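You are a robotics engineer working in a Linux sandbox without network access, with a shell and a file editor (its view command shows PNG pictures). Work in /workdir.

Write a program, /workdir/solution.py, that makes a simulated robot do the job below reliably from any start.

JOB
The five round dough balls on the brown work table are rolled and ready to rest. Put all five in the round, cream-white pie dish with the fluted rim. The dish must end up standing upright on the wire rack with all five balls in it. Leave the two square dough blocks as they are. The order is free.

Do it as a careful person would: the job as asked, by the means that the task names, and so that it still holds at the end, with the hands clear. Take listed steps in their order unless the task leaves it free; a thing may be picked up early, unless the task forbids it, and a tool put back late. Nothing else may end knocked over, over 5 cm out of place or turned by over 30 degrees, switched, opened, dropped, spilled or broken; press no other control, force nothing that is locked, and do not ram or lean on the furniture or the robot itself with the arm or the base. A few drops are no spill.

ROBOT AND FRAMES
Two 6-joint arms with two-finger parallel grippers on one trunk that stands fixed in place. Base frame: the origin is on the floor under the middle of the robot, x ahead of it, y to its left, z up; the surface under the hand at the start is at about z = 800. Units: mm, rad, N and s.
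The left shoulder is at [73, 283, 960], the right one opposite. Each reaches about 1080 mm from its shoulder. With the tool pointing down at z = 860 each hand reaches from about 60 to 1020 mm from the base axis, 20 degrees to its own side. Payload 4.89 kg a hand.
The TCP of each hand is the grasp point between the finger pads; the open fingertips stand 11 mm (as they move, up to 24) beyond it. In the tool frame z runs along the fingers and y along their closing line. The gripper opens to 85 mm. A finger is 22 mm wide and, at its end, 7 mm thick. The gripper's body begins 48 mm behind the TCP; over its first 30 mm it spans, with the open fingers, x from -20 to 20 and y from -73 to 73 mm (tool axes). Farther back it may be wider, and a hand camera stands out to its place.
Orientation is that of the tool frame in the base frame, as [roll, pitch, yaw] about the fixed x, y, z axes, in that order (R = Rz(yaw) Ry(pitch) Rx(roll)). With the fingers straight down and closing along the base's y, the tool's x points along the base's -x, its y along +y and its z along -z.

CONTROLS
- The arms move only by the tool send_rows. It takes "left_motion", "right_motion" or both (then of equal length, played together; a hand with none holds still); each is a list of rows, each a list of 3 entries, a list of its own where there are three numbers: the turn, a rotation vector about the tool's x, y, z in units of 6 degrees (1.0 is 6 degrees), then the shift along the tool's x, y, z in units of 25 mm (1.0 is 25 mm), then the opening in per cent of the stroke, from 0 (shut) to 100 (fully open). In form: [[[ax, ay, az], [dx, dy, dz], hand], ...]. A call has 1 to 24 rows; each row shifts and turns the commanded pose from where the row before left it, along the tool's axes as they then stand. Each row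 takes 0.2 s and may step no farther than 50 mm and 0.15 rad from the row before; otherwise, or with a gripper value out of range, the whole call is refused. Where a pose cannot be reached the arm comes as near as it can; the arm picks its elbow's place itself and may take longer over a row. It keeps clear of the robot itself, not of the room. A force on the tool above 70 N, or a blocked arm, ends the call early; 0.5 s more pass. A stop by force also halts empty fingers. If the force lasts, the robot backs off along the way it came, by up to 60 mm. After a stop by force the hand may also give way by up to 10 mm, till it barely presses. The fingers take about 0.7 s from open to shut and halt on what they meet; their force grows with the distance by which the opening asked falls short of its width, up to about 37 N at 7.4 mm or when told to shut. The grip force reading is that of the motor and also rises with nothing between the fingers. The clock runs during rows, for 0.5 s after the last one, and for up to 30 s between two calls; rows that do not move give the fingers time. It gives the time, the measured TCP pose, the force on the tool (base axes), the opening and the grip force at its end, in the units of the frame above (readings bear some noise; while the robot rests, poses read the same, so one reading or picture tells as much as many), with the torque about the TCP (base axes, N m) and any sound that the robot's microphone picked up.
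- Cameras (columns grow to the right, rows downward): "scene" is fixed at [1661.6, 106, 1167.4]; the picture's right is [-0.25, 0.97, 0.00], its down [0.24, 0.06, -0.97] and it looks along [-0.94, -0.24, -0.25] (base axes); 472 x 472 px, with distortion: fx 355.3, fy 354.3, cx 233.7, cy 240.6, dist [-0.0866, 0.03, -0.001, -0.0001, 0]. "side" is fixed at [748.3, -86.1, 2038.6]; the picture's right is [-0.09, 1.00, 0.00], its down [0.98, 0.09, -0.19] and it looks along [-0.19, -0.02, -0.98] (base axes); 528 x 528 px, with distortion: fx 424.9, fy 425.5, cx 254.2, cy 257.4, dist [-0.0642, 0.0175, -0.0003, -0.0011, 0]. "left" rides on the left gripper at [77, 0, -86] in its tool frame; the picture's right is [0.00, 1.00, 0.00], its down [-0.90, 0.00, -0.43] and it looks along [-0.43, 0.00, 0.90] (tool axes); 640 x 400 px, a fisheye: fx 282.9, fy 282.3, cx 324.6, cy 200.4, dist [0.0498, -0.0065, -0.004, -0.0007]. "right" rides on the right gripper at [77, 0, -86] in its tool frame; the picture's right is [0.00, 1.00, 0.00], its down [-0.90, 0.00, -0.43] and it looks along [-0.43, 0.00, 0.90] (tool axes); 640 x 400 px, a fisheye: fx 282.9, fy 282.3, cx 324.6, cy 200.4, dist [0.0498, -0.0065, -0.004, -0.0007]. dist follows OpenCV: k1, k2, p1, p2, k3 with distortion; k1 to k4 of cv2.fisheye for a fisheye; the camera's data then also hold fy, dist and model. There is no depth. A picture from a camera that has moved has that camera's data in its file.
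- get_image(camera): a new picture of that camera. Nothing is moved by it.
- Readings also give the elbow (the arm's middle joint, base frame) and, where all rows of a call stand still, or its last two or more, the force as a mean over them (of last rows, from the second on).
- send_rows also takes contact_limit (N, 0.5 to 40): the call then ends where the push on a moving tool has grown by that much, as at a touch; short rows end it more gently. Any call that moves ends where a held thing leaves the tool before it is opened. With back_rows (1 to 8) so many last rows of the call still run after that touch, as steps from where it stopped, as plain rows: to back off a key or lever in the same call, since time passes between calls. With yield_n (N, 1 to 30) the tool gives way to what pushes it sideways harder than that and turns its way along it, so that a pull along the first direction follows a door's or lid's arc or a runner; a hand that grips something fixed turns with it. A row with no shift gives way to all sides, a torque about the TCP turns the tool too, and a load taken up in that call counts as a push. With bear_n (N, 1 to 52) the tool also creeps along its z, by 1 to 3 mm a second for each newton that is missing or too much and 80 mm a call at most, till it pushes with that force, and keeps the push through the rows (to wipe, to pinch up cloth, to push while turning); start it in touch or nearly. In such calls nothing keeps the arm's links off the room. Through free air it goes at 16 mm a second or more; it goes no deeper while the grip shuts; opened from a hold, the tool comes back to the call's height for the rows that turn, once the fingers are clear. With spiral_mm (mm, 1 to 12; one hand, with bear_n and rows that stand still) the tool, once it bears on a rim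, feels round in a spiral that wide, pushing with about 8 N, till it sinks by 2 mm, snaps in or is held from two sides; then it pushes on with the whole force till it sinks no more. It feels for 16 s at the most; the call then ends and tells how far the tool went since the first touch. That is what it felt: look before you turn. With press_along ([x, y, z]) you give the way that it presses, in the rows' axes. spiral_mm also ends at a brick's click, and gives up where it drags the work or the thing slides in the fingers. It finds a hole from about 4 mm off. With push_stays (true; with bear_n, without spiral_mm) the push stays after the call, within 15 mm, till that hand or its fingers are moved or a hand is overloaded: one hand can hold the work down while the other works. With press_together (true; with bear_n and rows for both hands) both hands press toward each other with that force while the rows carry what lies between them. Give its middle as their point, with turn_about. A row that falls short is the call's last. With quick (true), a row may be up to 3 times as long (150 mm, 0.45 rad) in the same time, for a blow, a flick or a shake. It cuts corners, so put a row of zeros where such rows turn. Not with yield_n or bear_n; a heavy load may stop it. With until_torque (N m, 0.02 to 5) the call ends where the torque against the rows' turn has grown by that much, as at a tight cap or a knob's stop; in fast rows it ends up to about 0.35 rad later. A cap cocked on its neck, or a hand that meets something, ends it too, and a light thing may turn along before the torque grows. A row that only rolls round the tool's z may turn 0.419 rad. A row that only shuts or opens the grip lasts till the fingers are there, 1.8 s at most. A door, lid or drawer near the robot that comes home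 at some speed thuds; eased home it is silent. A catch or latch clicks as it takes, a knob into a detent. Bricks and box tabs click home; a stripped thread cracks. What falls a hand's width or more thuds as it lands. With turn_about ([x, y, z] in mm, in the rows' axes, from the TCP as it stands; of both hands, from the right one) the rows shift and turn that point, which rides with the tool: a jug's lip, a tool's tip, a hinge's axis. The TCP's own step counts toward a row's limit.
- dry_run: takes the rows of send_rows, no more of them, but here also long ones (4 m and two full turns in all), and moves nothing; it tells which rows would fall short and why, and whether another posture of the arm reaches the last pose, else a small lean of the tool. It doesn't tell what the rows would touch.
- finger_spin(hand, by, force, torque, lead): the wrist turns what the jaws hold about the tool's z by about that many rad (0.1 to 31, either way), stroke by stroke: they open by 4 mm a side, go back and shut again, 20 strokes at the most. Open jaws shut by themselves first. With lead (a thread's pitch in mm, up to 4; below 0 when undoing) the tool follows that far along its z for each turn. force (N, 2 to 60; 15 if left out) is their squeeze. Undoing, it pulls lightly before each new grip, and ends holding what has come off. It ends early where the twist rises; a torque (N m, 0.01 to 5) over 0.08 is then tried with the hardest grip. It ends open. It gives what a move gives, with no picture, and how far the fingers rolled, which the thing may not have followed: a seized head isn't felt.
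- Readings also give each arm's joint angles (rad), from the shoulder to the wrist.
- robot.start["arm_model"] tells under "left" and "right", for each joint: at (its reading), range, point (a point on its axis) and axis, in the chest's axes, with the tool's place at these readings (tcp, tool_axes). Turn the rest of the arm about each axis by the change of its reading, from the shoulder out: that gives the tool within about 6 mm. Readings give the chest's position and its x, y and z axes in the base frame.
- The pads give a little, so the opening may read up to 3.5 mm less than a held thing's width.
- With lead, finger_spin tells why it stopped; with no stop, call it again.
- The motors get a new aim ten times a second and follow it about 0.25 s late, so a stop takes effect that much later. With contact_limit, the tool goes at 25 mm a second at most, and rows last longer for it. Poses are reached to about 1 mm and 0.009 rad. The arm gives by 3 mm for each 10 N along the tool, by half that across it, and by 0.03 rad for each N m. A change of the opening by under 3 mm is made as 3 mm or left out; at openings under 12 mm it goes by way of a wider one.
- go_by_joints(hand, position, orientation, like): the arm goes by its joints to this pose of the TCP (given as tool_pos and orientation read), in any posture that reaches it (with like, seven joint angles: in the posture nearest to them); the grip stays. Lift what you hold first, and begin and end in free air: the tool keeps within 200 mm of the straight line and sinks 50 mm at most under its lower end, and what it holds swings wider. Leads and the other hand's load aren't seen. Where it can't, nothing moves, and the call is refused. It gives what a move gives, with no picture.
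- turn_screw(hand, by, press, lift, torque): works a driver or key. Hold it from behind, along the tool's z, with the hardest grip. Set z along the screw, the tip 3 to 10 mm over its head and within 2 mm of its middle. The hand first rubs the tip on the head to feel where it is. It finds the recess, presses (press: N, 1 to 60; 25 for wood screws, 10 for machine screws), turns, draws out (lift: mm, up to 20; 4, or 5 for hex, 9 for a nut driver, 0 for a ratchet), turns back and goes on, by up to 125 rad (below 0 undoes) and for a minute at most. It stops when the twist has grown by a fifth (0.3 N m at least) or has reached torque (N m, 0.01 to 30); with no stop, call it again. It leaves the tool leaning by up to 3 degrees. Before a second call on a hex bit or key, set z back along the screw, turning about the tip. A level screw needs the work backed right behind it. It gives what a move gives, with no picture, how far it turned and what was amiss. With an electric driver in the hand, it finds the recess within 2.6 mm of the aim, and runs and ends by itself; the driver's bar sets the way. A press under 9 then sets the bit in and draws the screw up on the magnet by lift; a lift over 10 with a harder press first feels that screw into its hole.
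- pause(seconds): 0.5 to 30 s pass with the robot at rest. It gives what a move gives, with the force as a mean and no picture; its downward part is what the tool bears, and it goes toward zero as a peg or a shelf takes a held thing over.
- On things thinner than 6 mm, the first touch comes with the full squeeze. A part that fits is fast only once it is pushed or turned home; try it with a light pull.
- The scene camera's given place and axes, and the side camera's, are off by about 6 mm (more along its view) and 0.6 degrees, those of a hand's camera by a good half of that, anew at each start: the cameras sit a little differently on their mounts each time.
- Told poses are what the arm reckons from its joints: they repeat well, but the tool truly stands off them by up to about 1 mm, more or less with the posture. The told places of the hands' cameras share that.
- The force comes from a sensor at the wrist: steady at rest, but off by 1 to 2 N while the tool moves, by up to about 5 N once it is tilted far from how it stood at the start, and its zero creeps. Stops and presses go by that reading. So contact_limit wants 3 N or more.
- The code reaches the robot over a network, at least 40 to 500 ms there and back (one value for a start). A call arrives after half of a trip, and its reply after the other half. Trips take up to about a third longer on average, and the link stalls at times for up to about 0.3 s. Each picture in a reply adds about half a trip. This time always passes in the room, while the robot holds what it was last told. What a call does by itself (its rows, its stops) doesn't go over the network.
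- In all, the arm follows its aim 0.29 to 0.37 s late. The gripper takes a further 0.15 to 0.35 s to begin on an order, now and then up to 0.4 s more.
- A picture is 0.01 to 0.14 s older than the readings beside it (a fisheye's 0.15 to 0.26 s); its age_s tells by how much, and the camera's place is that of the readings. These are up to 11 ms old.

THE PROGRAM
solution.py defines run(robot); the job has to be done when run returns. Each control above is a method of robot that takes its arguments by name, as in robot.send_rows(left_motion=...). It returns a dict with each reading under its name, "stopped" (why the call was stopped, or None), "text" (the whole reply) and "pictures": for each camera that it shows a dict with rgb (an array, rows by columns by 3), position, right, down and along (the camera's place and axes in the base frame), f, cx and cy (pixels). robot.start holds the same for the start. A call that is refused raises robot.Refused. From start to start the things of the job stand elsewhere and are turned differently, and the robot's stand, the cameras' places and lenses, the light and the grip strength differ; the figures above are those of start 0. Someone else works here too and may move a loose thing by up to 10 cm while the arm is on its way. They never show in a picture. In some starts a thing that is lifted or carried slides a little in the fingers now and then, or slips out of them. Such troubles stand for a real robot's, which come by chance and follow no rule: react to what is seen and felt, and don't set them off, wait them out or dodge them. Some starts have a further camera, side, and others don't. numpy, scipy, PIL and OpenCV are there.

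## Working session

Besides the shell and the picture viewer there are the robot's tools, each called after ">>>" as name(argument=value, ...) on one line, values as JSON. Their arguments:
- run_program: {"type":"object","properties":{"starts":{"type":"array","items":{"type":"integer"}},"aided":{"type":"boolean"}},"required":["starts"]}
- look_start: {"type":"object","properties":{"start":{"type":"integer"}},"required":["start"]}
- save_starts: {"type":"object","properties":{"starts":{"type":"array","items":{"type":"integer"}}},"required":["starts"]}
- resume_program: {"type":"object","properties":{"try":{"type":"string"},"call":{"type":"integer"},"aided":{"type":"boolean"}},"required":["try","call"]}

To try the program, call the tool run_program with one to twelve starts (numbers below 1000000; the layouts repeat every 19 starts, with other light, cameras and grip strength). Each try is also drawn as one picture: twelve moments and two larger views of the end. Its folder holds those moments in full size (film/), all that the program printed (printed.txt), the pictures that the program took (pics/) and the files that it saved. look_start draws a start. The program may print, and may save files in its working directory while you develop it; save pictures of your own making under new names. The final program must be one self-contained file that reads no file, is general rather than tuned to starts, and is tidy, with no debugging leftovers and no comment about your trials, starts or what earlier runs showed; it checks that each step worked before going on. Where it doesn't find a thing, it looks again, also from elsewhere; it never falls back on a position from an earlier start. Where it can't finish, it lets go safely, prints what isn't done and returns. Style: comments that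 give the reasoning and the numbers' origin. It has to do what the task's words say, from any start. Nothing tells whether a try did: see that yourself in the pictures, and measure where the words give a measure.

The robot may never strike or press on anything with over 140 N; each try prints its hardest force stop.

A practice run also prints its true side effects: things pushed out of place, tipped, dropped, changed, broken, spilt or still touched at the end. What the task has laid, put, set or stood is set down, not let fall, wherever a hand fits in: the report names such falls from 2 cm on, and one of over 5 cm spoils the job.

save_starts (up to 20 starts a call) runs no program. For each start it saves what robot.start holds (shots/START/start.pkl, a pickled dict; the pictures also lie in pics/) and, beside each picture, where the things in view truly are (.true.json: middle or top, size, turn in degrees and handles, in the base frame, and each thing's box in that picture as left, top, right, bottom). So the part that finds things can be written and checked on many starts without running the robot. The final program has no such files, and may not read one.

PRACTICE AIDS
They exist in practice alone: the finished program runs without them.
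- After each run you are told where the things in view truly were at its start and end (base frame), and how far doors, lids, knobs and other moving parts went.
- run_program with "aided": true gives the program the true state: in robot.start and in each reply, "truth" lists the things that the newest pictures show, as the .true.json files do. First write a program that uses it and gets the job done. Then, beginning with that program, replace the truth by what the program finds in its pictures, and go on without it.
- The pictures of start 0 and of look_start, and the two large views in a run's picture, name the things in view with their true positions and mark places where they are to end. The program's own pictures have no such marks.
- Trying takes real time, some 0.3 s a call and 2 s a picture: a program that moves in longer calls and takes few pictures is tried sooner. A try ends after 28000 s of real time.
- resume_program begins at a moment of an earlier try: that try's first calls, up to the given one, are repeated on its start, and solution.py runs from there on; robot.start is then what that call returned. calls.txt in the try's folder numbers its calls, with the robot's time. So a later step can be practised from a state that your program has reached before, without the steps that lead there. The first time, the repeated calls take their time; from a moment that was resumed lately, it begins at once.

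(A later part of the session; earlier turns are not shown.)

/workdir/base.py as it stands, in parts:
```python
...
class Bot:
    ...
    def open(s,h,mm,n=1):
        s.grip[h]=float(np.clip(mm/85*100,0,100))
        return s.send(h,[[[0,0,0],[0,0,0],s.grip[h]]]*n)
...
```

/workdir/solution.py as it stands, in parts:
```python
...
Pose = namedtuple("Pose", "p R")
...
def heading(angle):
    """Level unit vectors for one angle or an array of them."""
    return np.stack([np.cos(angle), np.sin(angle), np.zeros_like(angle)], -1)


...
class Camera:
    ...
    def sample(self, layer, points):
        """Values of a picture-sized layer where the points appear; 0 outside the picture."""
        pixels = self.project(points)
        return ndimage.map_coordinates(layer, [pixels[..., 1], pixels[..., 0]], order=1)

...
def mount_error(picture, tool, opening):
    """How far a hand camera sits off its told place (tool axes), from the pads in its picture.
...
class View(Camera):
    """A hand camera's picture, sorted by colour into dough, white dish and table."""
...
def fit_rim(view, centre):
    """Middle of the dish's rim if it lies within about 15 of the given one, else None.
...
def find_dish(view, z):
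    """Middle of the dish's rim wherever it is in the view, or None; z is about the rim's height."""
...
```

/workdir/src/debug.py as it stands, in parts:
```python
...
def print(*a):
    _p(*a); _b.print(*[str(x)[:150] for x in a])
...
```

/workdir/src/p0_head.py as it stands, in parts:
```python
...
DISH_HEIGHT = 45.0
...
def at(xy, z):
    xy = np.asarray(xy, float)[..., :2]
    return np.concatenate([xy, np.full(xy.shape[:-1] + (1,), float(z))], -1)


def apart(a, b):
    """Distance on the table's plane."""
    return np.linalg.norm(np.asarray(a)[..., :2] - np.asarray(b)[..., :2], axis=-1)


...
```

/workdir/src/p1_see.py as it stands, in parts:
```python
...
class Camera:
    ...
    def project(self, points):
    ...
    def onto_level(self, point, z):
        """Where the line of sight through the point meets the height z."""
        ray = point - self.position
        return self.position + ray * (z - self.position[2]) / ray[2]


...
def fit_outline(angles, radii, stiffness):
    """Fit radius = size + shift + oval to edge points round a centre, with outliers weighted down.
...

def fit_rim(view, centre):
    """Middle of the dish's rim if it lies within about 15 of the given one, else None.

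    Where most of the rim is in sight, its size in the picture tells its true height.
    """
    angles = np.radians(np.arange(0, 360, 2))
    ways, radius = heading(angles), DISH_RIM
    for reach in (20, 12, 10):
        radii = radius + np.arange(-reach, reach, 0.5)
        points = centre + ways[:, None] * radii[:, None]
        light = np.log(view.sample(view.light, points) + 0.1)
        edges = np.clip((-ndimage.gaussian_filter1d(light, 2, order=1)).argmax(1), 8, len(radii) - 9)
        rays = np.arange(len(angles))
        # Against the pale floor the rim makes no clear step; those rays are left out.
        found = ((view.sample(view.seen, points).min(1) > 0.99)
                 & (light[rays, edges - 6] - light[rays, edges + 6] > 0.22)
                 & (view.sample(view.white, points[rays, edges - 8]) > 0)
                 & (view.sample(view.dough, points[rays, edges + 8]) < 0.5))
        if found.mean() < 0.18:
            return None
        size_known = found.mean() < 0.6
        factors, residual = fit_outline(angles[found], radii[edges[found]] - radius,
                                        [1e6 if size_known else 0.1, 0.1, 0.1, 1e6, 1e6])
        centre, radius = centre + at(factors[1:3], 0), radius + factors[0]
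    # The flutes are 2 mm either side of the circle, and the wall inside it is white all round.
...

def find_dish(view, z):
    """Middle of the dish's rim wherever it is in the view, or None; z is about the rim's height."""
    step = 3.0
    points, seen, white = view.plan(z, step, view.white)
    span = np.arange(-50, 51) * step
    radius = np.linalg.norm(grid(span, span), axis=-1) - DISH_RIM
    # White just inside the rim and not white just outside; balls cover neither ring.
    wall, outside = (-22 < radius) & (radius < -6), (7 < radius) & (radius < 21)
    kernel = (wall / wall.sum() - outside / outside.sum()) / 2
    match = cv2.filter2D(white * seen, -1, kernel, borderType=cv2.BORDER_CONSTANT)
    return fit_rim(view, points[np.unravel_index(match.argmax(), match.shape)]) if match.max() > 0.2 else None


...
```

View /workdir/runs/018_start206/pics/085_right.png

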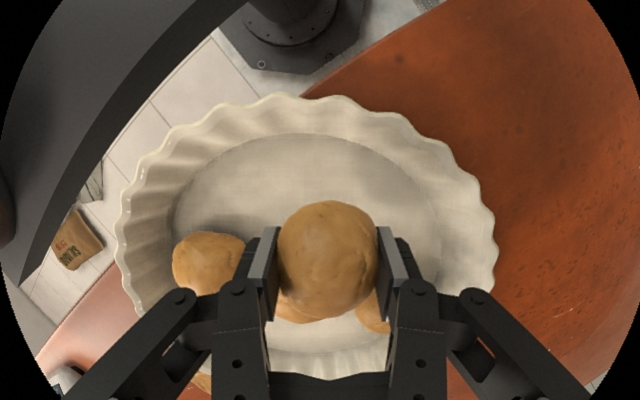

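```bash
cd /workdir && cat > v/rim206.py <<'EOF'
import json, sys, importlib.util, numpy as np, cv2
from PIL import Image
from scipy import ndimage
spec = importlib.util.spec_from_file_location("sol", sys.argv[1] if len(sys.argv) > 1 else "solution.py")
S = importlib.util.module_from_spec(spec); spec.loader.exec_module(S)
def load(run, n, hand="right"):
    p = json.load(open(f"runs/{run}/pics/{n:03d}_{hand}.json"))
    p["rgb"] = np.array(Image.open(f"runs/{run}/pics/{n:03d}_{hand}.png").convert("RGB"))
    return p
def tool_of(p, p0, tool0):
    A0 = np.array([p0["right"], p0["down"], p0["along"]]).T; A = np.array([p["right"], p["down"], p["along"]]).T
    R = A @ A0.T @ tool0.R
    off = tool0.R.T @ (np.array(p0["position"]) - tool0.p)
    return S.Pose(np.array(p["position"]) - R @ off, R)
run = "018_start206"
p0 = load(run, 0)
tool0 = S.Pose(np.array(p0["position"]) - S.POINTING_DOWN @ [77, 0, -86], S.POINTING_DOWN)
mount = S.mount_error(p0, tool0, 85.0); print("mount", mount)
import os
print([f for f in sorted(os.listdir(f"runs/{run}/pics")) if f.endswith("right.png")][:3])
for n in (23, 44, 65, 85, 109, 150):
    p = load(run, n); view = S.View(p, tool_of(p, p0, tool0), 45.0, mount)
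    centre = np.array([350, -140, 845.0])
    angles = np.radians(np.arange(0, 360, 2)); ways = S.heading(angles)
    radii = S.DISH_RIM + np.arange(-20, 20, 0.5)
    points = centre + ways[:, None] * radii[:, None]
    light = np.log(view.sample(view.light, points) + 0.1)
    edges = np.clip((-ndimage.gaussian_filter1d(light, 2, order=1)).argmax(1), 8, len(radii) - 9)
    rays = np.arange(len(angles))
    a = view.sample(view.seen, points).min(1) > 0.99
    b = light[rays, edges - 6] - light[rays, edges + 6] > 0.22
    c = view.sample(view.white, points[rays, edges - 8]) > 0
    d = view.sample(view.dough, points[rays, edges + 8]) < 0.5
    print(n, np.round(view.tool.p), "seen %.2f step %.2f white %.2f nodough %.2f" % (a.mean(), (a&b).mean(), (a&b&c).mean(), (a&b&c&d).mean()), S.fit_rim(view, centre), S.find_dish(view, 845))
EOF
python v/rim206.py; ls runs/018_start206; ls runs | tail -5
```

```text
mount [-5.4 -1.2  1.8]
['000_right.png', '004_right.png', '006_right.png']
23 [ 351. -137.  883.] seen 0.41 step 0.41 white 0.41 nodough 0.41 [ 349.75007581 -139.96041835  845.00004605] [ 349.75185721 -139.97013064  845.00004513]
44 [ 302. -181.  883.] seen 0.44 step 0.41 white 0.41 nodough 0.41 [ 350.9949245  -139.59840472  845.00000505] [ 350.96891281 -139.63046413  845.00000489]
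65 [398. -97. 884.] seen 0.41 step 0.41 white 0.35 nodough 0.35 [ 351.19451866 -138.93169337  845.00002935] [ 351.25626976 -138.85456812  845.00002736]
85 [309. -89. 884.] seen 0.46 step 0.38 white 0.38 nodough 0.37 None None
109 [308. -88. 883.] seen 0.44 step 0.36 white 0.36 nodough 0.34 None None
150 [308. -89. 884.] seen 0.44 step 0.36 white 0.36 nodough 0.34 None None
calls.txt
film
film.png
pics
printed.txt
solution.py
018_start207
018_start208
018_start209
018_start210
018_start211
```

```bash
cd /workdir && cat >> v/rim206.py <<'EOF'
def trace(view, centre, out):
    angles = np.radians(np.arange(0, 360, 2))
    ways, radius = S.heading(angles), S.DISH_RIM
    for reach in (20, 12, 10):
        radii = radius + np.arange(-reach, reach, 0.5)
        points = centre + ways[:, None] * radii[:, None]
        light = np.log(view.sample(view.light, points) + 0.1)
        edges = np.clip((-ndimage.gaussian_filter1d(light, 2, order=1)).argmax(1), 8, len(radii) - 9)
        rays = np.arange(len(angles))
        found = ((view.sample(view.seen, points).min(1) > 0.99)
                 & (light[rays, edges - 6] - light[rays, edges + 6] > 0.22)
                 & (view.sample(view.white, points[rays, edges - 8]) > 0)
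                 & (view.sample(view.dough, points[rays, edges + 8]) < 0.5))
        size_known = found.mean() < 0.6
        factors, residual = S.fit_outline(angles[found], radii[edges[found]] - radius, [1e6 if size_known else 0.1, 0.1, 0.1, 1e6, 1e6])
        centre, radius = centre + S.at(factors[1:3], 0), radius + factors[0]
        print("   ", reach, "found %.2f" % found.mean(), np.round(centre, 1), "inl %.2f" % np.mean(abs(residual) < 4), "n %.2f" % (np.sum(abs(residual) < 4) / 180))
    wall = centre + ways * (radius - 10)
    bare = (view.sample(view.seen, wall) > 0.99) & (view.sample(view.dough, wall) < 0)
    print("    wall white %.2f" % np.mean(view.sample(view.white, wall[bare]) > 0))
    im = cv2.resize(view.picture["rgb"], None, fx=2, fy=2)
    for q, r in zip(view.project(points[rays, edges][found]), residual):
        cv2.circle(im, tuple(np.round(q * 2).astype(int)), 3, (0, 200, 0) if abs(r) < 4 else (255, 0, 0), -1)
    for q, w in zip(view.project(wall[bare]), view.sample(view.white, wall[bare]) > 0):
        cv2.circle(im, tuple(np.round(q * 2).astype(int)), 2, (0, 0, 255) if w else (255, 0, 255), -1)
    Image.fromarray(im).save(out)
for n in (150, 109, 85):
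    p = load(run, n); view = S.View(p, tool_of(p, p0, tool0), 45.0, mount)
    print(n); trace(view, np.array([350, -140, 845.0]), "v/a.png")
EOF
python v/rim206.py | tail -15
```

```text
150
    20 found 0.34 [ 339.9 -141.8  845. ] inl 0.47 n 0.16
    12 found 0.41 [ 336.8 -141.   845. ] inl 0.38 n 0.16
    10 found 0.38 [ 336.3 -141.3  845. ] inl 0.41 n 0.16
    wall white 0.97
109
    20 found 0.34 [ 338.9 -141.7  845. ] inl 0.45 n 0.16
    12 found 0.39 [ 337.4 -140.7  845. ] inl 0.39 n 0.15
    10 found 0.38 [ 335.5 -141.6  845. ] inl 0.61 n 0.23
    wall white 0.97
85
    20 found 0.37 [ 339.6 -141.4  845. ] inl 0.48 n 0.18
    12 found 0.41 [ 338.5 -141.   845. ] inl 0.43 n 0.18
    10 found 0.39 [ 337.7 -141.7  845. ] inl 0.43 n 0.17
    wall white 0.97
```

View /workdir/v/a.png

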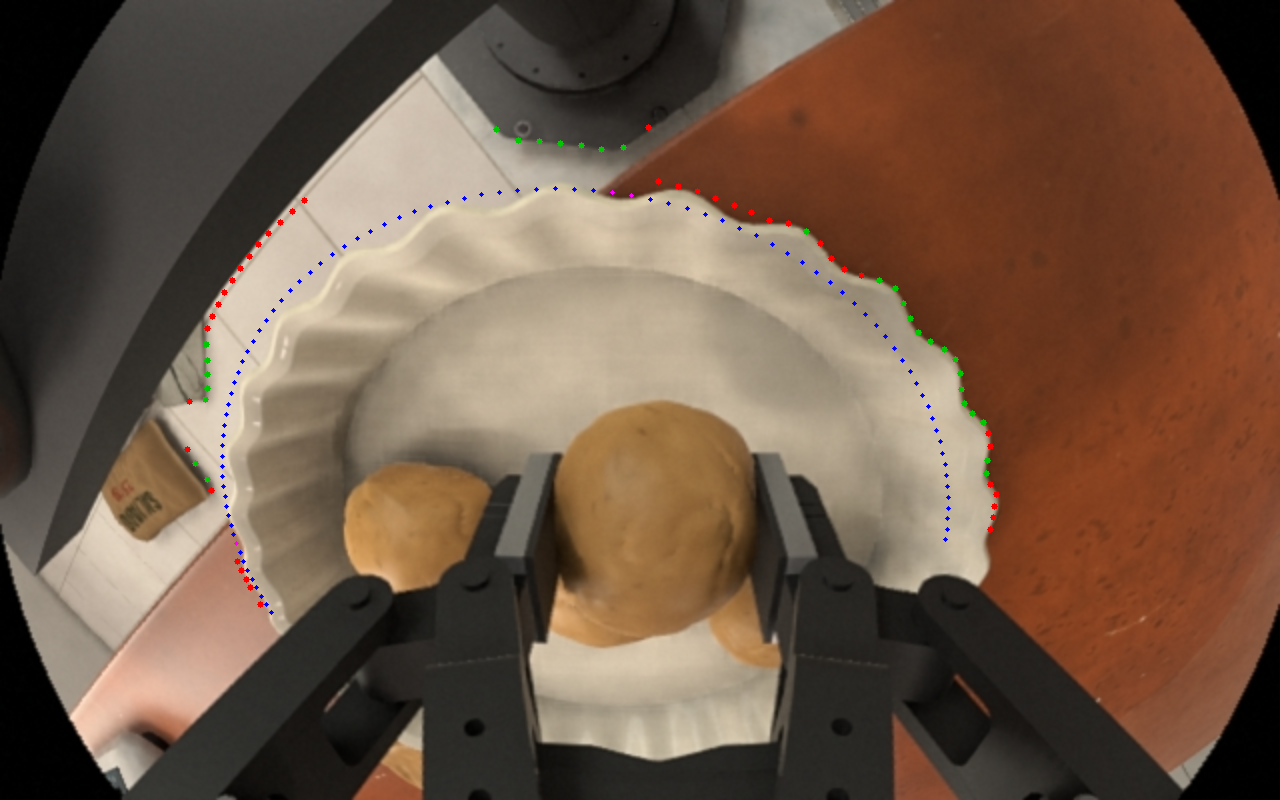

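```bash
cd /workdir && cat src/debug.py; cat mk.sh; for b in $(ls runs | cut -d_ -f1 | sort -u); do echo $b $(ls -d runs/${b}_* | wc -l) runs $(ls runs/${b}_*/view*.pkl 2>/dev/null | wc -l) pkl $(ls runs/${b}_*/pics/*right.png 2>/dev/null | wc -l) png; done; nproc; cat tv.py | head -40
```

```text
import pickle as _pk, builtins as _b, traceback as _tb
_log = None
def _p(*a):
    global _log
    _log = _log or open('log.txt', 'w')
    _b.print(*a, file=_log, flush=True)
def print(*a):
    _p(*a); _b.print(*[str(x)[:150] for x in a])
def _r(v): return None if v is None else np.round(v, 1).tolist()

class _Spy:
    """Practice only: logs calls and the truth."""
    def __init__(s, r):
        s.r, s.start, s.Refused, s.known, s.job, s.n = r, r.start, r.Refused, {}, None, 0
        s.note(r.start)
    def note(s, rep):
        for t in rep.get('truth', []):
            if 'centre' not in t or t['name'] not in ('dough ball', 'dough block', 'pie dish', 'cooling rack'): continue
            k = s.known.setdefault(t['name'], [])
            c = np.array(t['centre'])
            if not k or min(np.linalg.norm(c - o) for o in k) > 2.5:
                k.append(c); _p('      truth', t['name'], t['centre'], t.get('yaw'), t.get('tilt'))
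    def send_rows(s, **kw):
        rep = s.r.send_rows(**kw); s.n += 1
        f = lambda v, d=0: ' '.join(f'{x:.{d}f}' for x in v)
        _p(f"   [{s.n}] t={rep['clock']:.1f}", *[f"{h[0].upper()} n{len(kw[h+'_motion'])} p({f(rep[h+'_tool_pos'],1)}) F({f(rep[h+'_force'],1)}) T({f(rep[h+'_wrist_torque'],2)}) o{rep[h+'_opening']}/{kw[h+'_motion'][-1][2]*.85:.1f} g{rep[h+'_grasp_force']}" for h in HANDS if h+'_motion' in kw], 'STOP '+str(rep['stopped']) if rep['stopped'] else '', *[l for l in rep['text'].split('\n') if 'sound' in l.lower() or 'heard' in l.lower()])
        s.note(rep); return rep
    def get_image(s, **kw):
        rep = s.r.get_image(**kw); s.n += 1
        a = s.job.arms; h = kw['camera']
        if h in HANDS:
            p = a.pose(h)
            _p(f'   [{s.n}] pic', h)
            _pk.dump(dict(picture=rep['pictures'][h], p=p.p, R=p.R, opening=a.gap(h), mount=a.mount[h], truth=rep.get('truth')), open(f'view{s.n:03d}_{h}.pkl', 'wb'))
        s.note(rep); return rep
    def pause(s, **kw):
        rep = s.r.pause(**kw); s.n += 1; return rep

def _wrap(owner, name, show):
    f = owner[name] if isinstance(owner, dict) else getattr(owner, name)
    def g(*a, **k):
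        r = f(*a, **k); _p('     ', name, show(r, *a)); return r
    if isinstance(owner, dict): owner[name] = g
    else: setattr(owner, name, g)
_wrap(Job, 'see_dish', lambda r, *a: _r(r))
_wrap(Job, 'see_dough', lambda r, j, v: ([(*np.round(b.centre[:2]).astype(int).tolist(), round(float(b.flaw), 1)) for b in r], 'known', len(j.table.balls), 'blocks', [np.round(b[:2]).astype(int).tolist() for b in j.table.blocks]))
_wrap(globals(), 'find_rack', lambda r, *a: r and (_r(r.xy), round(np.degrees(r.yaw))))
_wrap(globals(), 'plan_carry', lambda r, t: ({h: round(np.degrees(v)) for h, v in r[0].items()}, 'reach', round(least_reach(grips(t.dish, r[1], r[0]))), round(least_reach(grips(r[2], r[3], r[0]))), _r(r[2]), _r(np.degrees([r[1], r[3]]))))
_wrap(globals(), 'plan_place', lambda r, t, b, l: (_r(r[0]), 'width', _r(b.width), 'lean', round(np.degrees(l))))
_wrap(globals(), 'sunk_by', lambda r, *a: _r(r))


def run(robot):
    spy = _Spy(robot)
    spy.job = Job(spy)
    spy.job.run()
#!/bin/bash
cd /workdir
cat src/p0_head.py src/p1_see.py src/p2_plan.py src/p3_arms.py src/p4_job.py > final.py
if [ "$1" = final ]; then cp final.py solution.py
elif [ -n "$1" ]; then cat final.py src/debug.py > solution.py; sed -e "/^exec(SCENES)/{r $1" -e 'd}' src/stage.py >> solution.py
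else cat final.py src/debug.py > solution.py; fi
python3 -c "import solution"
002 1 runs 0 pkl 3 png
003 1 runs 0 pkl 5 png
004 12 runs 0 pkl 12 png
006 1 runs 37 pkl 36 png
007 2 runs 0 pkl 2 png
008 1 runs 0 pkl 58 png
009 10 runs 710 pkl 716 png
010 12 runs 1038 pkl 1038 png
011 2 runs 0 pkl 2 png
012 12 runs 412 pkl 412 png
013 1 runs 43 pkl 43 png
014 11 runs 504 pkl 499 png
015 6 runs 316 pkl 318 png
016 8 runs 340 pkl 340 png
017 10 runs 467 pkl 465 png
018 12 runs 0 pkl 425 png
2
import pickle,glob,sys
exec(open('src/p0_head.py').read()+open('src/p1_see.py').read())
def lv(run,n):
    f=glob.glob(f'runs/{run}/view{int(n):03d}_*.pkl')[0]; return lf(f)
def lf(f):
    d=pickle.load(open(f,'rb')); v=View(d['picture'],Pose(d['p'],d['R']),d['opening'],d['mount']); v.truth=d['truth']; v.opening=d['opening']; return v
def panel(v,t=''):
    im=v.picture['rgb'][:,:,::-1].copy(); cv2.putText(im,t,(5,25),0,.7,(0,255,0),2)
    f=lambda a,lo,hi:cv2.applyColorMap(np.clip((a-lo)/(hi-lo)*255,0,255).astype(np.uint8),cv2.COLORMAP_TURBO)
    d=f(v.dough,-1,1); d[v.seen<.5]//=2
    return np.hstack([im,d])
if __name__=='__main__':
    ims=[panel(lv(*a.split(':')),a) for a in sys.argv[1:]]
    if len(ims)%2: ims.append(ims[0]*0)
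    im=np.vstack([np.hstack(ims[i:i+2]) for i in range(0,len(ims),2)])
    cv2.imwrite('v/a.png',cv2.resize(im,None,fx=.75,fy=.75,interpolation=cv2.INTER_AREA))
```

```bash
cd /workdir && cat > v/rimreg.py <<'EOF'
import sys, glob, pickle
exec(open('src/p0_head.py').read()+open('src/p1_see.py').read())
import inspect
src = open('src/p1_see.py').read()
body = src[src.index('def fit_rim'):src.index('def find_dish')]
def variant(extra, least=0.18):
    g = dict(globals())
    s = body.replace("& (view.sample(view.dough, points[rays, edges + 8]) < 0.5))", "& (view.sample(view.dough, points[rays, edges + 8]) < 0.5)" + extra + ")").replace("0.18", str(least))
    exec(s, g); return g['fit_rim']
diff = " & (view.sample(view.saturation, points[rays, edges + 6]) - view.sample(view.saturation, points[rays, edges - 6]) > %s)"
absol = " & (view.sample(view.saturation, points[rays, edges + 6]) > %s)"
V = dict(old=variant(""), d10=variant(diff % 0.1), d10l=variant(diff % 0.1, 0.15), a45l=variant(absol % 0.45, 0.15), d20l=variant(diff % 0.2, 0.15))
files = sorted(glob.glob('runs/*/view*.pkl'))
part = int(sys.argv[1]); rng = np.random.default_rng(part); out = []
for f in files[part::2]:
    d = pickle.load(open(f, 'rb'))
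    t = [t for t in d['truth'] or [] if t['name'] == 'pie dish' and 'centre' in t]
    if not t or d['mount'] is None or (t[0].get('tilt') or 0) > 2: continue
    c = np.array(t[0]['centre'], float)
    rim = at(c, (818 if c[2] > 832 else 800) + DISH_HEIGHT)
    v = View(d['picture'], Pose(d['p'], d['R']), d['opening'], d['mount'])
    row = dict(f=f, z=d['p'][2], off=apart(d['p'], rim), rack=c[2] > 832)
    for kind, r in (('near', rng.uniform(0, 8)), ('far', rng.uniform(20, 100))):
        g = rim + r * heading(rng.uniform(0, 6.3))
        for k, fn in V.items():
            e = fn(v, g)
            row[kind, k] = np.nan if e is None else apart(v.onto_level(e, rim[2]), rim)
    out.append(row)
pickle.dump(out, open(f'v/rimreg{part}.pk', 'wb'))
EOF
cat > v/rimsum.py <<'EOF'
import pickle, numpy as np
R = sum((pickle.load(open(f'v/rimreg{p}.pk', 'rb')) for p in (0, 1)), [])
names = [k[1] for k in R[0] if isinstance(k, tuple) and k[0] == 'near']
groups = {'over dish': lambda r: r['z'] < 960 and r['off'] < 90, 'by wall': lambda r: 860 < r['z'] < 980 and 90 <= r['off'] < 180,
          'other low': lambda r: r['z'] < 1000 and (r['off'] >= 180 or r['z'] <= 860 and r['off'] >= 90), 'high': lambda r: r['z'] >= 1000 and not r['rack'], 'high rack': lambda r: r['z'] >= 1000 and r['rack']}
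for g, fn in groups.items():
    rows = [r for r in R if fn(r)]; print(g, len(rows))
    for k in names:
        e = np.array([r['near', k] for r in rows]); f = np.array([r['far', k] for r in rows])
        print('   %-5s none %3d  med %.1f p99 %.1f max %.1f  >6: %d | far: accepted %d wrong %d' % (k, np.isnan(e).sum(), np.nanmedian(e), np.nanpercentile(e, 99), np.nanmax(e), (e > 6).sum(), (~np.isnan(f)).sum(), (f > 8).sum()))
EOF
export OMP_NUM_THREADS=1 OPENBLAS_NUM_THREADS=1; (time python v/rimreg.py 0) 2>&1 | tail -4 & python v/rimreg.py 1; wait; python v/rimsum.py
```

```text
real	1m16.588s
user	1m10.590s
sys	0m0.977s
over dish 296
   old   none   2  med 1.4 p99 3.7 max 5.1  >6: 0 | far: accepted 46 wrong 0
   d10   none   0  med 1.4 p99 3.8 max 5.1  >6: 0 | far: accepted 42 wrong 0
   d10l  none   0  med 1.4 p99 3.8 max 5.1  >6: 0 | far: accepted 49 wrong 0
   a45l  none   0  med 1.4 p99 3.8 max 4.9  >6: 0 | far: accepted 49 wrong 0
   d20l  none   0  med 1.4 p99 3.8 max 5.1  >6: 0 | far: accepted 50 wrong 0
by wall 168
   old   none  12  med 2.2 p99 6.6 max 10.5  >6: 7 | far: accepted 37 wrong 2
   d10   none  14  med 2.3 p99 6.7 max 10.5  >6: 7 | far: accepted 37 wrong 0
   d10l  none  13  med 2.2 p99 6.7 max 10.5  >6: 7 | far: accepted 44 wrong 2
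   a45l  none  11  med 2.4 p99 9.4 max 11.2  >6: 10 | far: accepted 42 wrong 0
   d20l  none  12  med 2.3 p99 7.3 max 10.8  >6: 8 | far: accepted 42 wrong 0
other low 1115
   old   none 973  med 2.1 p99 6.3 max 7.3  >6: 2 | far: accepted 7 wrong 0
   d10   none 977  med 2.2 p99 6.4 max 7.3  >6: 2 | far: accepted 7 wrong 0
   d10l  none 932  med 2.0 p99 5.4 max 7.3  >6: 2 | far: accepted 16 wrong 0
   a45l  none 935  med 2.0 p99 5.6 max 7.3  >6: 2 | far: accepted 10 wrong 0
   d20l  none 933  med 2.0 p99 5.4 max 7.3  >6: 2 | far: accepted 14 wrong 0
high 1047
   old   none 139  med 2.9 p99 8.2 max 9.8  >6: 47 | far: accepted 331 wrong 22
   d10   none 139  med 2.9 p99 8.2 max 9.8  >6: 46 | far: accepted 358 wrong 19
   d10l  none 138  med 2.9 p99 8.2 max 9.8  >6: 46 | far: accepted 399 wrong 33
   a45l  none 138  med 2.9 p99 8.2 max 9.8  >6: 47 | far: accepted 391 wrong 27
   d20l  none 138  med 2.9 p99 8.2 max 9.8  >6: 47 | far: accepted 398 wrong 34
high rack 823
   old   none   9  med 2.3 p99 11.1 max 14.2  >6: 52 | far: accepted 212 wrong 23
   d10   none  12  med 2.3 p99 9.7 max 13.0  >6: 64 | far: accepted 218 wrong 14
   d10l  none  12  med 2.3 p99 9.7 max 13.0  >6: 64 | far: accepted 224 wrong 18
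   a45l  none  13  med 2.3 p99 13.1 max 18.6  >6: 72 | far: accepted 205 wrong 20
   d20l  none  21  med 2.4 p99 10.4 max 12.4  >6: 74 | far: accepted 208 wrong 12
```

```bash
cd /workdir && cp -r src src_018 && cp solution.py solution_018.py && python - <<'EOF'
s = open('src/p1_see.py').read()
old = """        # Against the pale floor the rim makes no clear step; those rays are left out.
        found = ((view.sample(view.seen, points).min(1) > 0.99)
                 & (light[rays, edges - 6] - light[rays, edges + 6] > 0.22)
"""
new = """        # Only a step to the darker, more saturated table counts. Against the pale floor the rim
        # makes none, and the strongest step there is that to some grey thing behind it.
        saturation = view.sample(view.saturation, points)
        found = ((view.sample(view.seen, points).min(1) > 0.99)
                 & (light[rays, edges - 6] - light[rays, edges + 6] > 0.22)
                 & (saturation[rays, edges + 6] - saturation[rays, edges - 6] > 0.1)
"""
assert old in s
open('src/p1_see.py', 'w').write(s.replace(old, new))
EOF
cat src/p0_head.py src/p1_see.py src/p2_plan.py src/p3_arms.py src/p4_job.py > v/cand.py; sed 's/< 0.18/< 0.15/' v/cand.py > v/cand15.py
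for c in v/cand.py v/cand15.py; do python v/rim206.py $c | sed -n 3,8p | cut -c1-200; done
```

```text
23 [ 351. -137.  883.] seen 0.41 step 0.41 white 0.41 nodough 0.41 [ 351.48128211 -139.35218881  845.00002839] [ 351.3198004  -139.4312061   845.00002835]
44 [ 302. -181.  883.] seen 0.44 step 0.41 white 0.41 nodough 0.41 [ 351.37619254 -139.70832159  844.99999926] [ 351.39562793 -139.71523885  844.99999905]
65 [398. -97. 884.] seen 0.41 step 0.41 white 0.35 nodough 0.35 [ 351.55513173 -138.70343043  845.00002124] [ 351.46114512 -138.78500533  845.00002225]
85 [309. -89. 884.] seen 0.46 step 0.38 white 0.38 nodough 0.37 [ 351.26412354 -140.25050969  845.00000322] [ 351.36940918 -140.29226583  844.99999853]
109 [308. -88. 883.] seen 0.44 step 0.36 white 0.36 nodough 0.34 [ 351.67860255 -139.98515188  845.00000297] [ 351.53824478 -140.05706678  844.9999987 ]
150 [308. -89. 884.] seen 0.44 step 0.36 white 0.36 nodough 0.34 [ 351.52624864 -140.15075259  845.00000209] [ 351.45636611 -140.15225612  844.99999833]
23 [ 351. -137.  883.] seen 0.41 step 0.41 white 0.41 nodough 0.41 [ 351.48128211 -139.35218881  845.00002839] [ 351.3198004  -139.4312061   845.00002835]
44 [ 302. -181.  883.] seen 0.44 step 0.41 white 0.41 nodough 0.41 [ 351.37619254 -139.70832159  844.99999926] [ 351.39562793 -139.71523885  844.99999905]
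65 [398. -97. 884.] seen 0.41 step 0.41 white 0.35 nodough 0.35 [ 351.55513173 -138.70343043  845.00002124] [ 351.46114512 -138.78500533  845.00002225]
85 [309. -89. 884.] seen 0.46 step 0.38 white 0.38 nodough 0.37 [ 351.26412354 -140.25050969  845.00000322] [ 351.36940918 -140.29226583  844.99999853]
109 [308. -88. 883.] seen 0.44 step 0.36 white 0.36 nodough 0.34 [ 351.67860255 -139.98515188  845.00000297] [ 351.53824478 -140.05706678  844.9999987 ]
150 [308. -89. 884.] seen 0.44 step 0.36 white 0.36 nodough 0.34 [ 351.52624864 -140.15075259  845.00000209] [ 351.45636611 -140.15225612  844.99999833]
```

```bash
cd /workdir && ./mk.sh final && md5sum solution.py && diff solution.py solution_018.py; awk 'length > 120' solution.py | wc -l
```

```text
c5b6f641618088e74deffadef9f969bc  solution.py
300,302c300
<         # Only a step to the darker, more saturated table counts. Against the pale floor the rim
<         # makes none, and the strongest step there is that to some grey thing behind it.
<         saturation = view.sample(view.saturation, points)
---
>         # Against the pale floor the rim makes no clear step; those rays are left out.
305d302
<                  & (saturation[rays, edges + 6] - saturation[rays, edges - 6] > 0.1)
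0
```

>>> run_program(starts=[212,213,214,215,216,217,218,225,226,227,228,229])

```text
start 212: the program ran to its end; ended at 242 s after 110 calls; force stops 0; side effects: none; picture: runs/019_start212/film.png
truly, at the start (base frame, mm): dough ball middle [603.0, -45.0, 820.0]; pie dish top [385.0, -19.0, 807.0], turned -178.0 degrees; dough ball middle [597.0, 33.0, 820.0]; dough ball middle [616.0, 165.0, 818.0]; dough ball middle [577.0, 279.0, 819.0]; dough ball middle [413.0, 254.0, 819.0]; pie dish middle [385.0, -19.0, 822.0], turned -178.0 degrees; rack top [767.0, -282.0, 818.0], turned -27.0 degrees; cooling rack middle [767.0, -282.0, 809.0], turned -27.0 degrees; clear bottle middle [710.0, 570.0, 1164.0], turned -90.0 degrees; dough block middle [472.0, -269.0, 811.0]; lid middle [710.0, 570.0, 1263.0], turned -90.0 degrees; dough block middle [418.0, -272.0, 811.0]; baking powder bottle middle [835.0, 575.0, 1169.0], turned 0.0 degrees; glossy yellow dough middle [559.0, 735.0, 1088.0]; steel dough pan middle [490.0, 735.0, 1085.0], turned -88.0 degrees
truly, at the end (base frame, mm): dough ball middle [722.0, -326.0, 845.0]; pie dish top [766.0, -282.0, 825.0], turned -173.0 degrees; dough ball middle [767.0, -279.0, 845.0]; dough ball middle [716.0, -237.0, 843.0]; dough ball middle [808.0, -326.0, 843.0]; dough ball middle [811.0, -235.0, 844.0]; pie dish middle [766.0, -282.0, 840.0], turned -173.0 degrees; rack top [767.0, -282.0, 818.0], turned -27.0 degrees; cooling rack middle [767.0, -282.0, 809.0], turned -27.0 degrees
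Done: the dish stands on the rack with all five balls.

start 213: the program ran to its end; ended at 262 s after 124 calls; force stops 0; side effects: none; picture: runs/019_start213/film.png
truly, at the start (base frame, mm): dough ball middle [703.0, -45.0, 820.0]; pie dish top [454.0, -83.0, 807.0], turned -170.0 degrees; dough ball middle [697.0, 33.0, 820.0]; dough ball middle [716.0, 165.0, 818.0]; dough ball middle [677.0, 279.0, 819.0]; dough ball middle [513.0, 254.0, 819.0]; pie dish middle [454.0, -83.0, 822.0], turned -170.0 degrees; rack top [870.0, -443.0, 818.0], turned 90.0 degrees; dough block middle [518.0, -272.0, 811.0]; dough block middle [572.0, -269.0, 811.0]; clear bottle middle [810.0, 570.0, 1164.0], turned -90.0 degrees; steel dough pan middle [590.0, 735.0, 1085.0], turned -88.0 degrees; pale folded dough middle [514.0, 735.0, 1089.0]; baking powder bottle middle [935.0, 575.0, 1169.0], turned 0.0 degrees
truly, at the end (base frame, mm): dough ball middle [868.0, -357.0, 845.0]; pie dish top [866.0, -357.0, 825.0], turned -146.0 degrees; dough ball middle [840.0, -413.0, 845.0]; dough ball middle [811.0, -329.0, 843.0]; dough ball middle [928.0, -385.0, 844.0]; dough ball middle [895.0, -300.0, 844.0]; pie dish middle [866.0, -357.0, 840.0], turned -146.0 degrees; rack top [870.0, -443.0, 818.0], turned 90.0 degrees; dough block middle [572.0, -269.0, 811.0]; dough block middle [518.0, -272.0, 811.0]
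Done: the dish stands on the rack with all five balls.

start 214: the program ran to its end; ended at 242 s after 110 calls; force stops 0; side effects: none; picture: runs/019_start214/film.png
truly, at the start (base frame, mm): dough ball middle [603.0, -45.0, 820.0]; pie dish top [395.0, -60.0, 807.0], turned -171.0 degrees; dough ball middle [597.0, 33.0, 820.0]; dough ball middle [616.0, 165.0, 818.0]; dough ball middle [577.0, 279.0, 819.0]; dough ball middle [413.0, 254.0, 819.0]; pie dish middle [395.0, -60.0, 822.0], turned -171.0 degrees; rack top [879.0, -266.0, 818.0], turned -141.0 degrees; clear bottle middle [710.0, 570.0, 1164.0], turned -90.0 degrees; dough block middle [472.0, -269.0, 811.0]; baking powder bottle middle [835.0, 575.0, 1169.0], turned 0.0 degrees; dough block middle [418.0, -272.0, 811.0]; lid middle [710.0, 570.0, 1263.0], turned -90.0 degrees; blue bottle middle [950.0, 580.0, 1174.0], turned -90.0 degrees
truly, at the end (base frame, mm): dough ball middle [877.0, -265.0, 845.0]; pie dish top [876.0, -267.0, 825.0], turned -155.0 degrees; dough ball middle [840.0, -319.0, 845.0]; dough ball middle [913.0, -212.0, 843.0]; dough ball middle [928.0, -304.0, 844.0]; dough ball middle [824.0, -231.0, 844.0]; pie dish middle [876.0, -267.0, 840.0], turned -155.0 degrees; rack top [879.0, -266.0, 818.0], turned -141.0 degrees
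Done: the dish stands on the rack with all five balls.

start 215: the program ran to its end; ended at 269 s after 113 calls; force stops 0; side effects: none; picture: runs/019_start215/film.png
truly, at the start (base frame, mm): dough ball middle [653.0, -95.0, 820.0]; pie dish top [449.0, -64.0, 807.0], turned -82.0 degrees; dough ball middle [647.0, -17.0, 820.0]; dough ball middle [666.0, 115.0, 818.0]; dough ball middle [627.0, 229.0, 819.0]; dough ball middle [463.0, 204.0, 819.0]; pie dish middle [449.0, -64.0, 822.0], turned -82.0 degrees; rack top [904.0, -389.0, 818.0], turned -8.0 degrees; dough block middle [522.0, -319.0, 811.0]; dough block middle [468.0, -322.0, 811.0]; clear bottle middle [760.0, 520.0, 1164.0], turned -90.0 degrees; lid middle [760.0, 520.0, 1263.0], turned -90.0 degrees; baking powder bottle middle [885.0, 525.0, 1169.0], turned 0.0 degrees
truly, at the end (base frame, mm): dough ball middle [801.0, -435.0, 845.0]; pie dish top [829.0, -379.0, 825.0], turned -59.0 degrees; dough ball middle [831.0, -377.0, 845.0]; dough ball middle [773.0, -350.0, 843.0]; dough ball middle [887.0, -408.0, 844.0]; dough ball middle [861.0, -321.0, 844.0]; pie dish middle [829.0, -379.0, 840.0], turned -59.0 degrees; rack top [904.0, -389.0, 818.0], turned -8.0 degrees; pale folded dough middle [464.0, 685.0, 1089.0]; dough block middle [522.0, -319.0, 811.0]
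Done: the dish stands on the rack with all five balls.

start 216: the program ran to its end; ended at 242 s after 114 calls; force stops 0; side effects: none; picture: runs/019_start216/film.png
truly, at the start (base frame, mm): dough ball middle [653.0, 5.0, 820.0]; pie dish top [441.0, 20.0, 807.0], turned -94.0 degrees; dough ball middle [647.0, 83.0, 820.0]; dough ball middle [666.0, 215.0, 818.0]; dough ball middle [627.0, 329.0, 819.0]; dough ball middle [463.0, 304.0, 819.0]; pie dish middle [441.0, 20.0, 822.0], turned -94.0 degrees; rack top [898.0, -228.0, 818.0], turned 22.0 degrees; dough block middle [522.0, -219.0, 811.0]; dough block middle [468.0, -222.0, 811.0]; clear bottle middle [760.0, 620.0, 1164.0], turned -90.0 degrees; lid middle [760.0, 620.0, 1263.0], turned -90.0 degrees; steel dough pan middle [540.0, 785.0, 1085.0], turned -88.0 degrees; glossy yellow dough middle [609.0, 785.0, 1088.0]; pale folded dough middle [464.0, 785.0, 1089.0]; cooling rack middle [898.0, -228.0, 809.0], turned 22.0 degrees
truly, at the end (base frame, mm): dough ball middle [895.0, -226.0, 845.0]; pie dish top [895.0, -228.0, 825.0], turned -79.0 degrees; dough ball middle [859.0, -277.0, 845.0]; dough ball middle [840.0, -189.0, 843.0]; dough ball middle [944.0, -263.0, 844.0]; dough ball middle [932.0, -173.0, 844.0]; pie dish middle [895.0, -228.0, 840.0], turned -79.0 degrees; rack top [898.0, -228.0, 818.0], turned 22.0 degrees
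Done: the dish stands on the rack with all five balls.

start 217: the program ran to its end; ended at 259 s after 126 calls; force stops 0; side effects: none; picture: runs/019_start217/film.png
truly, at the start (base frame, mm): dough ball middle [653.0, -45.0, 820.0]; pie dish top [450.0, -84.0, 807.0], turned -90.0 degrees; dough ball middle [647.0, 33.0, 820.0]; dough ball middle [666.0, 165.0, 818.0]; dough ball middle [627.0, 279.0, 819.0]; dough ball middle [463.0, 254.0, 819.0]; pie dish middle [450.0, -84.0, 822.0], turned -90.0 degrees; rack top [898.0, -279.0, 818.0], turned 170.0 degrees; dough block middle [522.0, -269.0, 811.0]; dough block middle [468.0, -272.0, 811.0]; clear bottle middle [760.0, 570.0, 1164.0], turned -90.0 degrees; cooling rack middle [898.0, -279.0, 809.0], turned 170.0 degrees; lid middle [760.0, 570.0, 1263.0], turned -90.0 degrees
truly, at the end (base frame, mm): dough ball middle [953.0, -310.0, 845.0]; pie dish top [894.0, -281.0, 825.0], turned -66.0 degrees; dough ball middle [896.0, -280.0, 845.0]; dough ball middle [866.0, -337.0, 843.0]; dough ball middle [838.0, -252.0, 844.0]; dough ball middle [924.0, -222.0, 844.0]; pie dish middle [894.0, -281.0, 840.0], turned -66.0 degrees; rack top [898.0, -279.0, 818.0], turned 170.0 degrees; dough block middle [522.0, -269.0, 811.0]
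Setback: the ball didn't come up with the hand.
Done: the dish stands on the rack with all five balls.

start 218: the program ran to its end; ended at 210 s after 113 calls; force stops 0; side effects: none; picture: runs/019_start218/film.png
truly, at the start (base frame, mm): dough ball middle [603.0, -45.0, 820.0]; pie dish top [386.0, -14.0, 807.0], turned 81.0 degrees; dough ball middle [597.0, 33.0, 820.0]; dough ball middle [616.0, 165.0, 818.0]; dough ball middle [577.0, 279.0, 819.0]; dough ball middle [413.0, 254.0, 819.0]; pie dish middle [386.0, -14.0, 822.0], turned 81.0 degrees; rack top [856.0, -328.0, 818.0], turned 150.0 degrees; clear bottle middle [710.0, 570.0, 1164.0], turned -90.0 degrees; lid middle [710.0, 570.0, 1263.0], turned -90.0 degrees; baking powder bottle middle [835.0, 575.0, 1169.0], turned 0.0 degrees; cooling rack middle [856.0, -328.0, 809.0], turned 150.0 degrees; dough block middle [472.0, -269.0, 811.0]; dough block middle [418.0, -272.0, 811.0]; blue bottle middle [950.0, 580.0, 1174.0], turned -90.0 degrees; glossy yellow dough middle [559.0, 735.0, 1088.0]
truly, at the end (base frame, mm): dough ball middle [826.0, -385.0, 845.0]; pie dish top [855.0, -330.0, 825.0], turned 103.0 degrees; dough ball middle [857.0, -327.0, 845.0]; dough ball middle [796.0, -299.0, 843.0]; dough ball middle [909.0, -360.0, 844.0]; dough ball middle [886.0, -272.0, 844.0]; pie dish middle [855.0, -330.0, 840.0], turned 103.0 degrees; rack top [856.0, -328.0, 818.0], turned 150.0 degrees
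Done: the dish stands on the rack with all five balls.

start 225: the program ran to its end; ended at 222 s after 113 calls; force stops 0; side effects: none; picture: runs/019_start225/film.png
truly, at the start (base frame, mm): dough ball middle [603.0, -95.0, 820.0]; pie dish top [350.0, -140.0, 807.0], turned -172.0 degrees; dough ball middle [597.0, -17.0, 820.0]; dough ball middle [616.0, 115.0, 818.0]; dough ball middle [577.0, 229.0, 819.0]; dough ball middle [413.0, 204.0, 819.0]; pie dish middle [350.0, -140.0, 822.0], turned -172.0 degrees; rack top [714.0, -291.0, 818.0], turned -177.0 degrees; dough block middle [472.0, -319.0, 811.0]; clear bottle middle [710.0, 520.0, 1164.0], turned -90.0 degrees; dough block middle [418.0, -322.0, 811.0]; cooling rack middle [714.0, -291.0, 809.0], turned -177.0 degrees; baking powder bottle middle [835.0, 525.0, 1169.0], turned 0.0 degrees
truly, at the end (base frame, mm): dough ball middle [716.0, -286.0, 845.0]; pie dish top [713.0, -289.0, 825.0], turned 178.0 degrees; dough ball middle [659.0, -320.0, 845.0]; dough ball middle [687.0, -234.0, 843.0]; dough ball middle [749.0, -344.0, 844.0]; dough ball middle [770.0, -254.0, 844.0]; pie dish middle [713.0, -289.0, 840.0], turned 178.0 degrees; rack top [714.0, -291.0, 818.0], turned -177.0 degrees; pale folded dough middle [414.0, 685.0, 1089.0]; cooling rack middle [714.0, -291.0, 809.0], turned -177.0 degrees; steel dough pan middle [490.0, 685.0, 1085.0], turned -88.0 degrees
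Done: the dish stands on the rack with all five balls.

start 226: the program ran to its end; ended at 225 s after 114 calls; force stops 0; side effects: none; picture: runs/019_start226/film.png
truly, at the start (base frame, mm): dough ball middle [653.0, 5.0, 820.0]; pie dish top [442.0, -15.0, 807.0], turned -70.0 degrees; dough ball middle [647.0, 83.0, 820.0]; dough ball middle [666.0, 215.0, 818.0]; dough ball middle [627.0, 329.0, 819.0]; dough ball middle [463.0, 304.0, 819.0]; pie dish middle [442.0, -15.0, 822.0], turned -70.0 degrees; rack top [945.0, -141.0, 818.0], turned -87.0 degrees; clear bottle middle [760.0, 620.0, 1164.0], turned -90.0 degrees; dough block middle [522.0, -219.0, 811.0]; dough block middle [468.0, -222.0, 811.0]; baking powder bottle middle [885.0, 625.0, 1169.0], turned 0.0 degrees; steel dough pan middle [540.0, 785.0, 1085.0], turned -88.0 degrees; blue bottle middle [1000.0, 630.0, 1174.0], turned -90.0 degrees; pale folded dough middle [464.0, 785.0, 1089.0]
truly, at the end (base frame, mm): dough ball middle [943.0, -142.0, 845.0]; pie dish top [941.0, -144.0, 825.0], turned -56.0 degrees; dough ball middle [905.0, -195.0, 845.0]; dough ball middle [992.0, -181.0, 842.0]; dough ball middle [886.0, -103.0, 843.0]; dough ball middle [979.0, -91.0, 844.0]; pie dish middle [941.0, -144.0, 840.0], turned -56.0 degrees; rack top [945.0, -141.0, 818.0], turned -87.0 degrees
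Done: the dish stands on the rack with all five balls.

start 227: the program ran to its end; ended at 238 s after 124 calls; force stops 0; side effects: none; picture: runs/019_start227/film.png
truly, at the start (base frame, mm): dough ball middle [653.0, -45.0, 820.0]; pie dish top [438.0, -64.0, 807.0], turned 168.0 degrees; dough ball middle [647.0, 33.0, 820.0]; dough ball middle [666.0, 165.0, 818.0]; dough ball middle [627.0, 279.0, 819.0]; dough ball middle [463.0, 254.0, 819.0]; pie dish middle [438.0, -64.0, 822.0], turned 168.0 degrees; rack top [846.0, -323.0, 818.0], turned 168.0 degrees; dough block middle [522.0, -269.0, 811.0]; dough block middle [468.0, -272.0, 811.0]; clear bottle middle [760.0, 570.0, 1164.0], turned -90.0 degrees; lid middle [760.0, 570.0, 1263.0], turned -90.0 degrees; steel dough pan middle [540.0, 735.0, 1085.0], turned -88.0 degrees; pale folded dough middle [464.0, 735.0, 1089.0]; glossy yellow dough middle [608.0, 735.0, 1088.0]; baking powder bottle middle [885.0, 575.0, 1169.0], turned 0.0 degrees
truly, at the end (base frame, mm): dough ball middle [845.0, -325.0, 845.0]; pie dish top [846.0, -326.0, 825.0], turned -174.0 degrees; dough ball middle [902.0, -361.0, 845.0]; dough ball middle [881.0, -267.0, 843.0]; dough ball middle [793.0, -291.0, 844.0]; dough ball middle [812.0, -379.0, 844.0]; pie dish middle [846.0, -326.0, 840.0], turned -174.0 degrees; rack top [846.0, -323.0, 818.0], turned 168.0 degrees; dough block middle [522.0, -269.0, 811.0]
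Setback: the ball didn't come up with the hand.
Done: the dish stands on the rack with all five balls.

start 228: the program ran to its end; ended at 233 s after 124 calls; force stops 0; side effects: none; picture: runs/019_start228/film.png
truly, at the start (base frame, mm): dough ball middle [603.0, -45.0, 820.0]; pie dish top [377.0, -13.0, 807.0], turned -72.0 degrees; dough ball middle [597.0, 33.0, 820.0]; dough ball middle [616.0, 165.0, 818.0]; dough ball middle [577.0, 279.0, 819.0]; dough ball middle [413.0, 254.0, 819.0]; pie dish middle [377.0, -13.0, 822.0], turned -72.0 degrees; rack top [877.0, -204.0, 818.0], turned 148.0 degrees; dough block middle [472.0, -269.0, 811.0]; dough block middle [418.0, -272.0, 811.0]; clear bottle middle [710.0, 570.0, 1164.0], turned -90.0 degrees; cooling rack middle [877.0, -204.0, 809.0], turned 148.0 degrees
truly, at the end (base frame, mm): dough ball middle [836.0, -253.0, 845.0]; pie dish top [878.0, -208.0, 825.0], turned -66.0 degrees; dough ball middle [878.0, -208.0, 845.0]; dough ball middle [830.0, -163.0, 843.0]; dough ball middle [922.0, -251.0, 844.0]; dough ball middle [923.0, -161.0, 844.0]; pie dish middle [878.0, -208.0, 840.0], turned -66.0 degrees; rack top [877.0, -204.0, 818.0], turned 148.0 degrees
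Setback: the ball didn't come up with the hand.
Done: the dish stands on the rack with all five balls.

start 229: the program ran to its end; ended at 217 s after 113 calls; force stops 0; side effects: none; picture: runs/019_start229/film.png
truly, at the start (base frame, mm): dough ball middle [653.0, -45.0, 820.0]; pie dish top [423.0, -62.0, 807.0], turned -104.0 degrees; dough ball middle [647.0, 33.0, 820.0]; dough ball middle [666.0, 165.0, 818.0]; dough ball middle [627.0, 279.0, 819.0]; dough ball middle [463.0, 254.0, 819.0]; pie dish middle [423.0, -62.0, 822.0], turned -104.0 degrees; rack top [834.0, -277.0, 818.0], turned -174.0 degrees; dough block middle [522.0, -269.0, 811.0]; dough block middle [468.0, -272.0, 811.0]; cooling rack middle [834.0, -277.0, 809.0], turned -174.0 degrees; steel dough pan middle [540.0, 735.0, 1085.0], turned -88.0 degrees
truly, at the end (base frame, mm): dough ball middle [834.0, -276.0, 845.0]; pie dish top [833.0, -278.0, 825.0], turned -99.0 degrees; dough ball middle [789.0, -322.0, 845.0]; dough ball middle [791.0, -232.0, 843.0]; dough ball middle [880.0, -322.0, 844.0]; dough ball middle [881.0, -231.0, 844.0]; pie dish middle [833.0, -278.0, 840.0], turned -99.0 degrees; rack top [834.0, -277.0, 818.0], turned -174.0 degrees; dough block middle [522.0, -269.0, 811.0]
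Done: the dish stands on the rack with all five balls.
```

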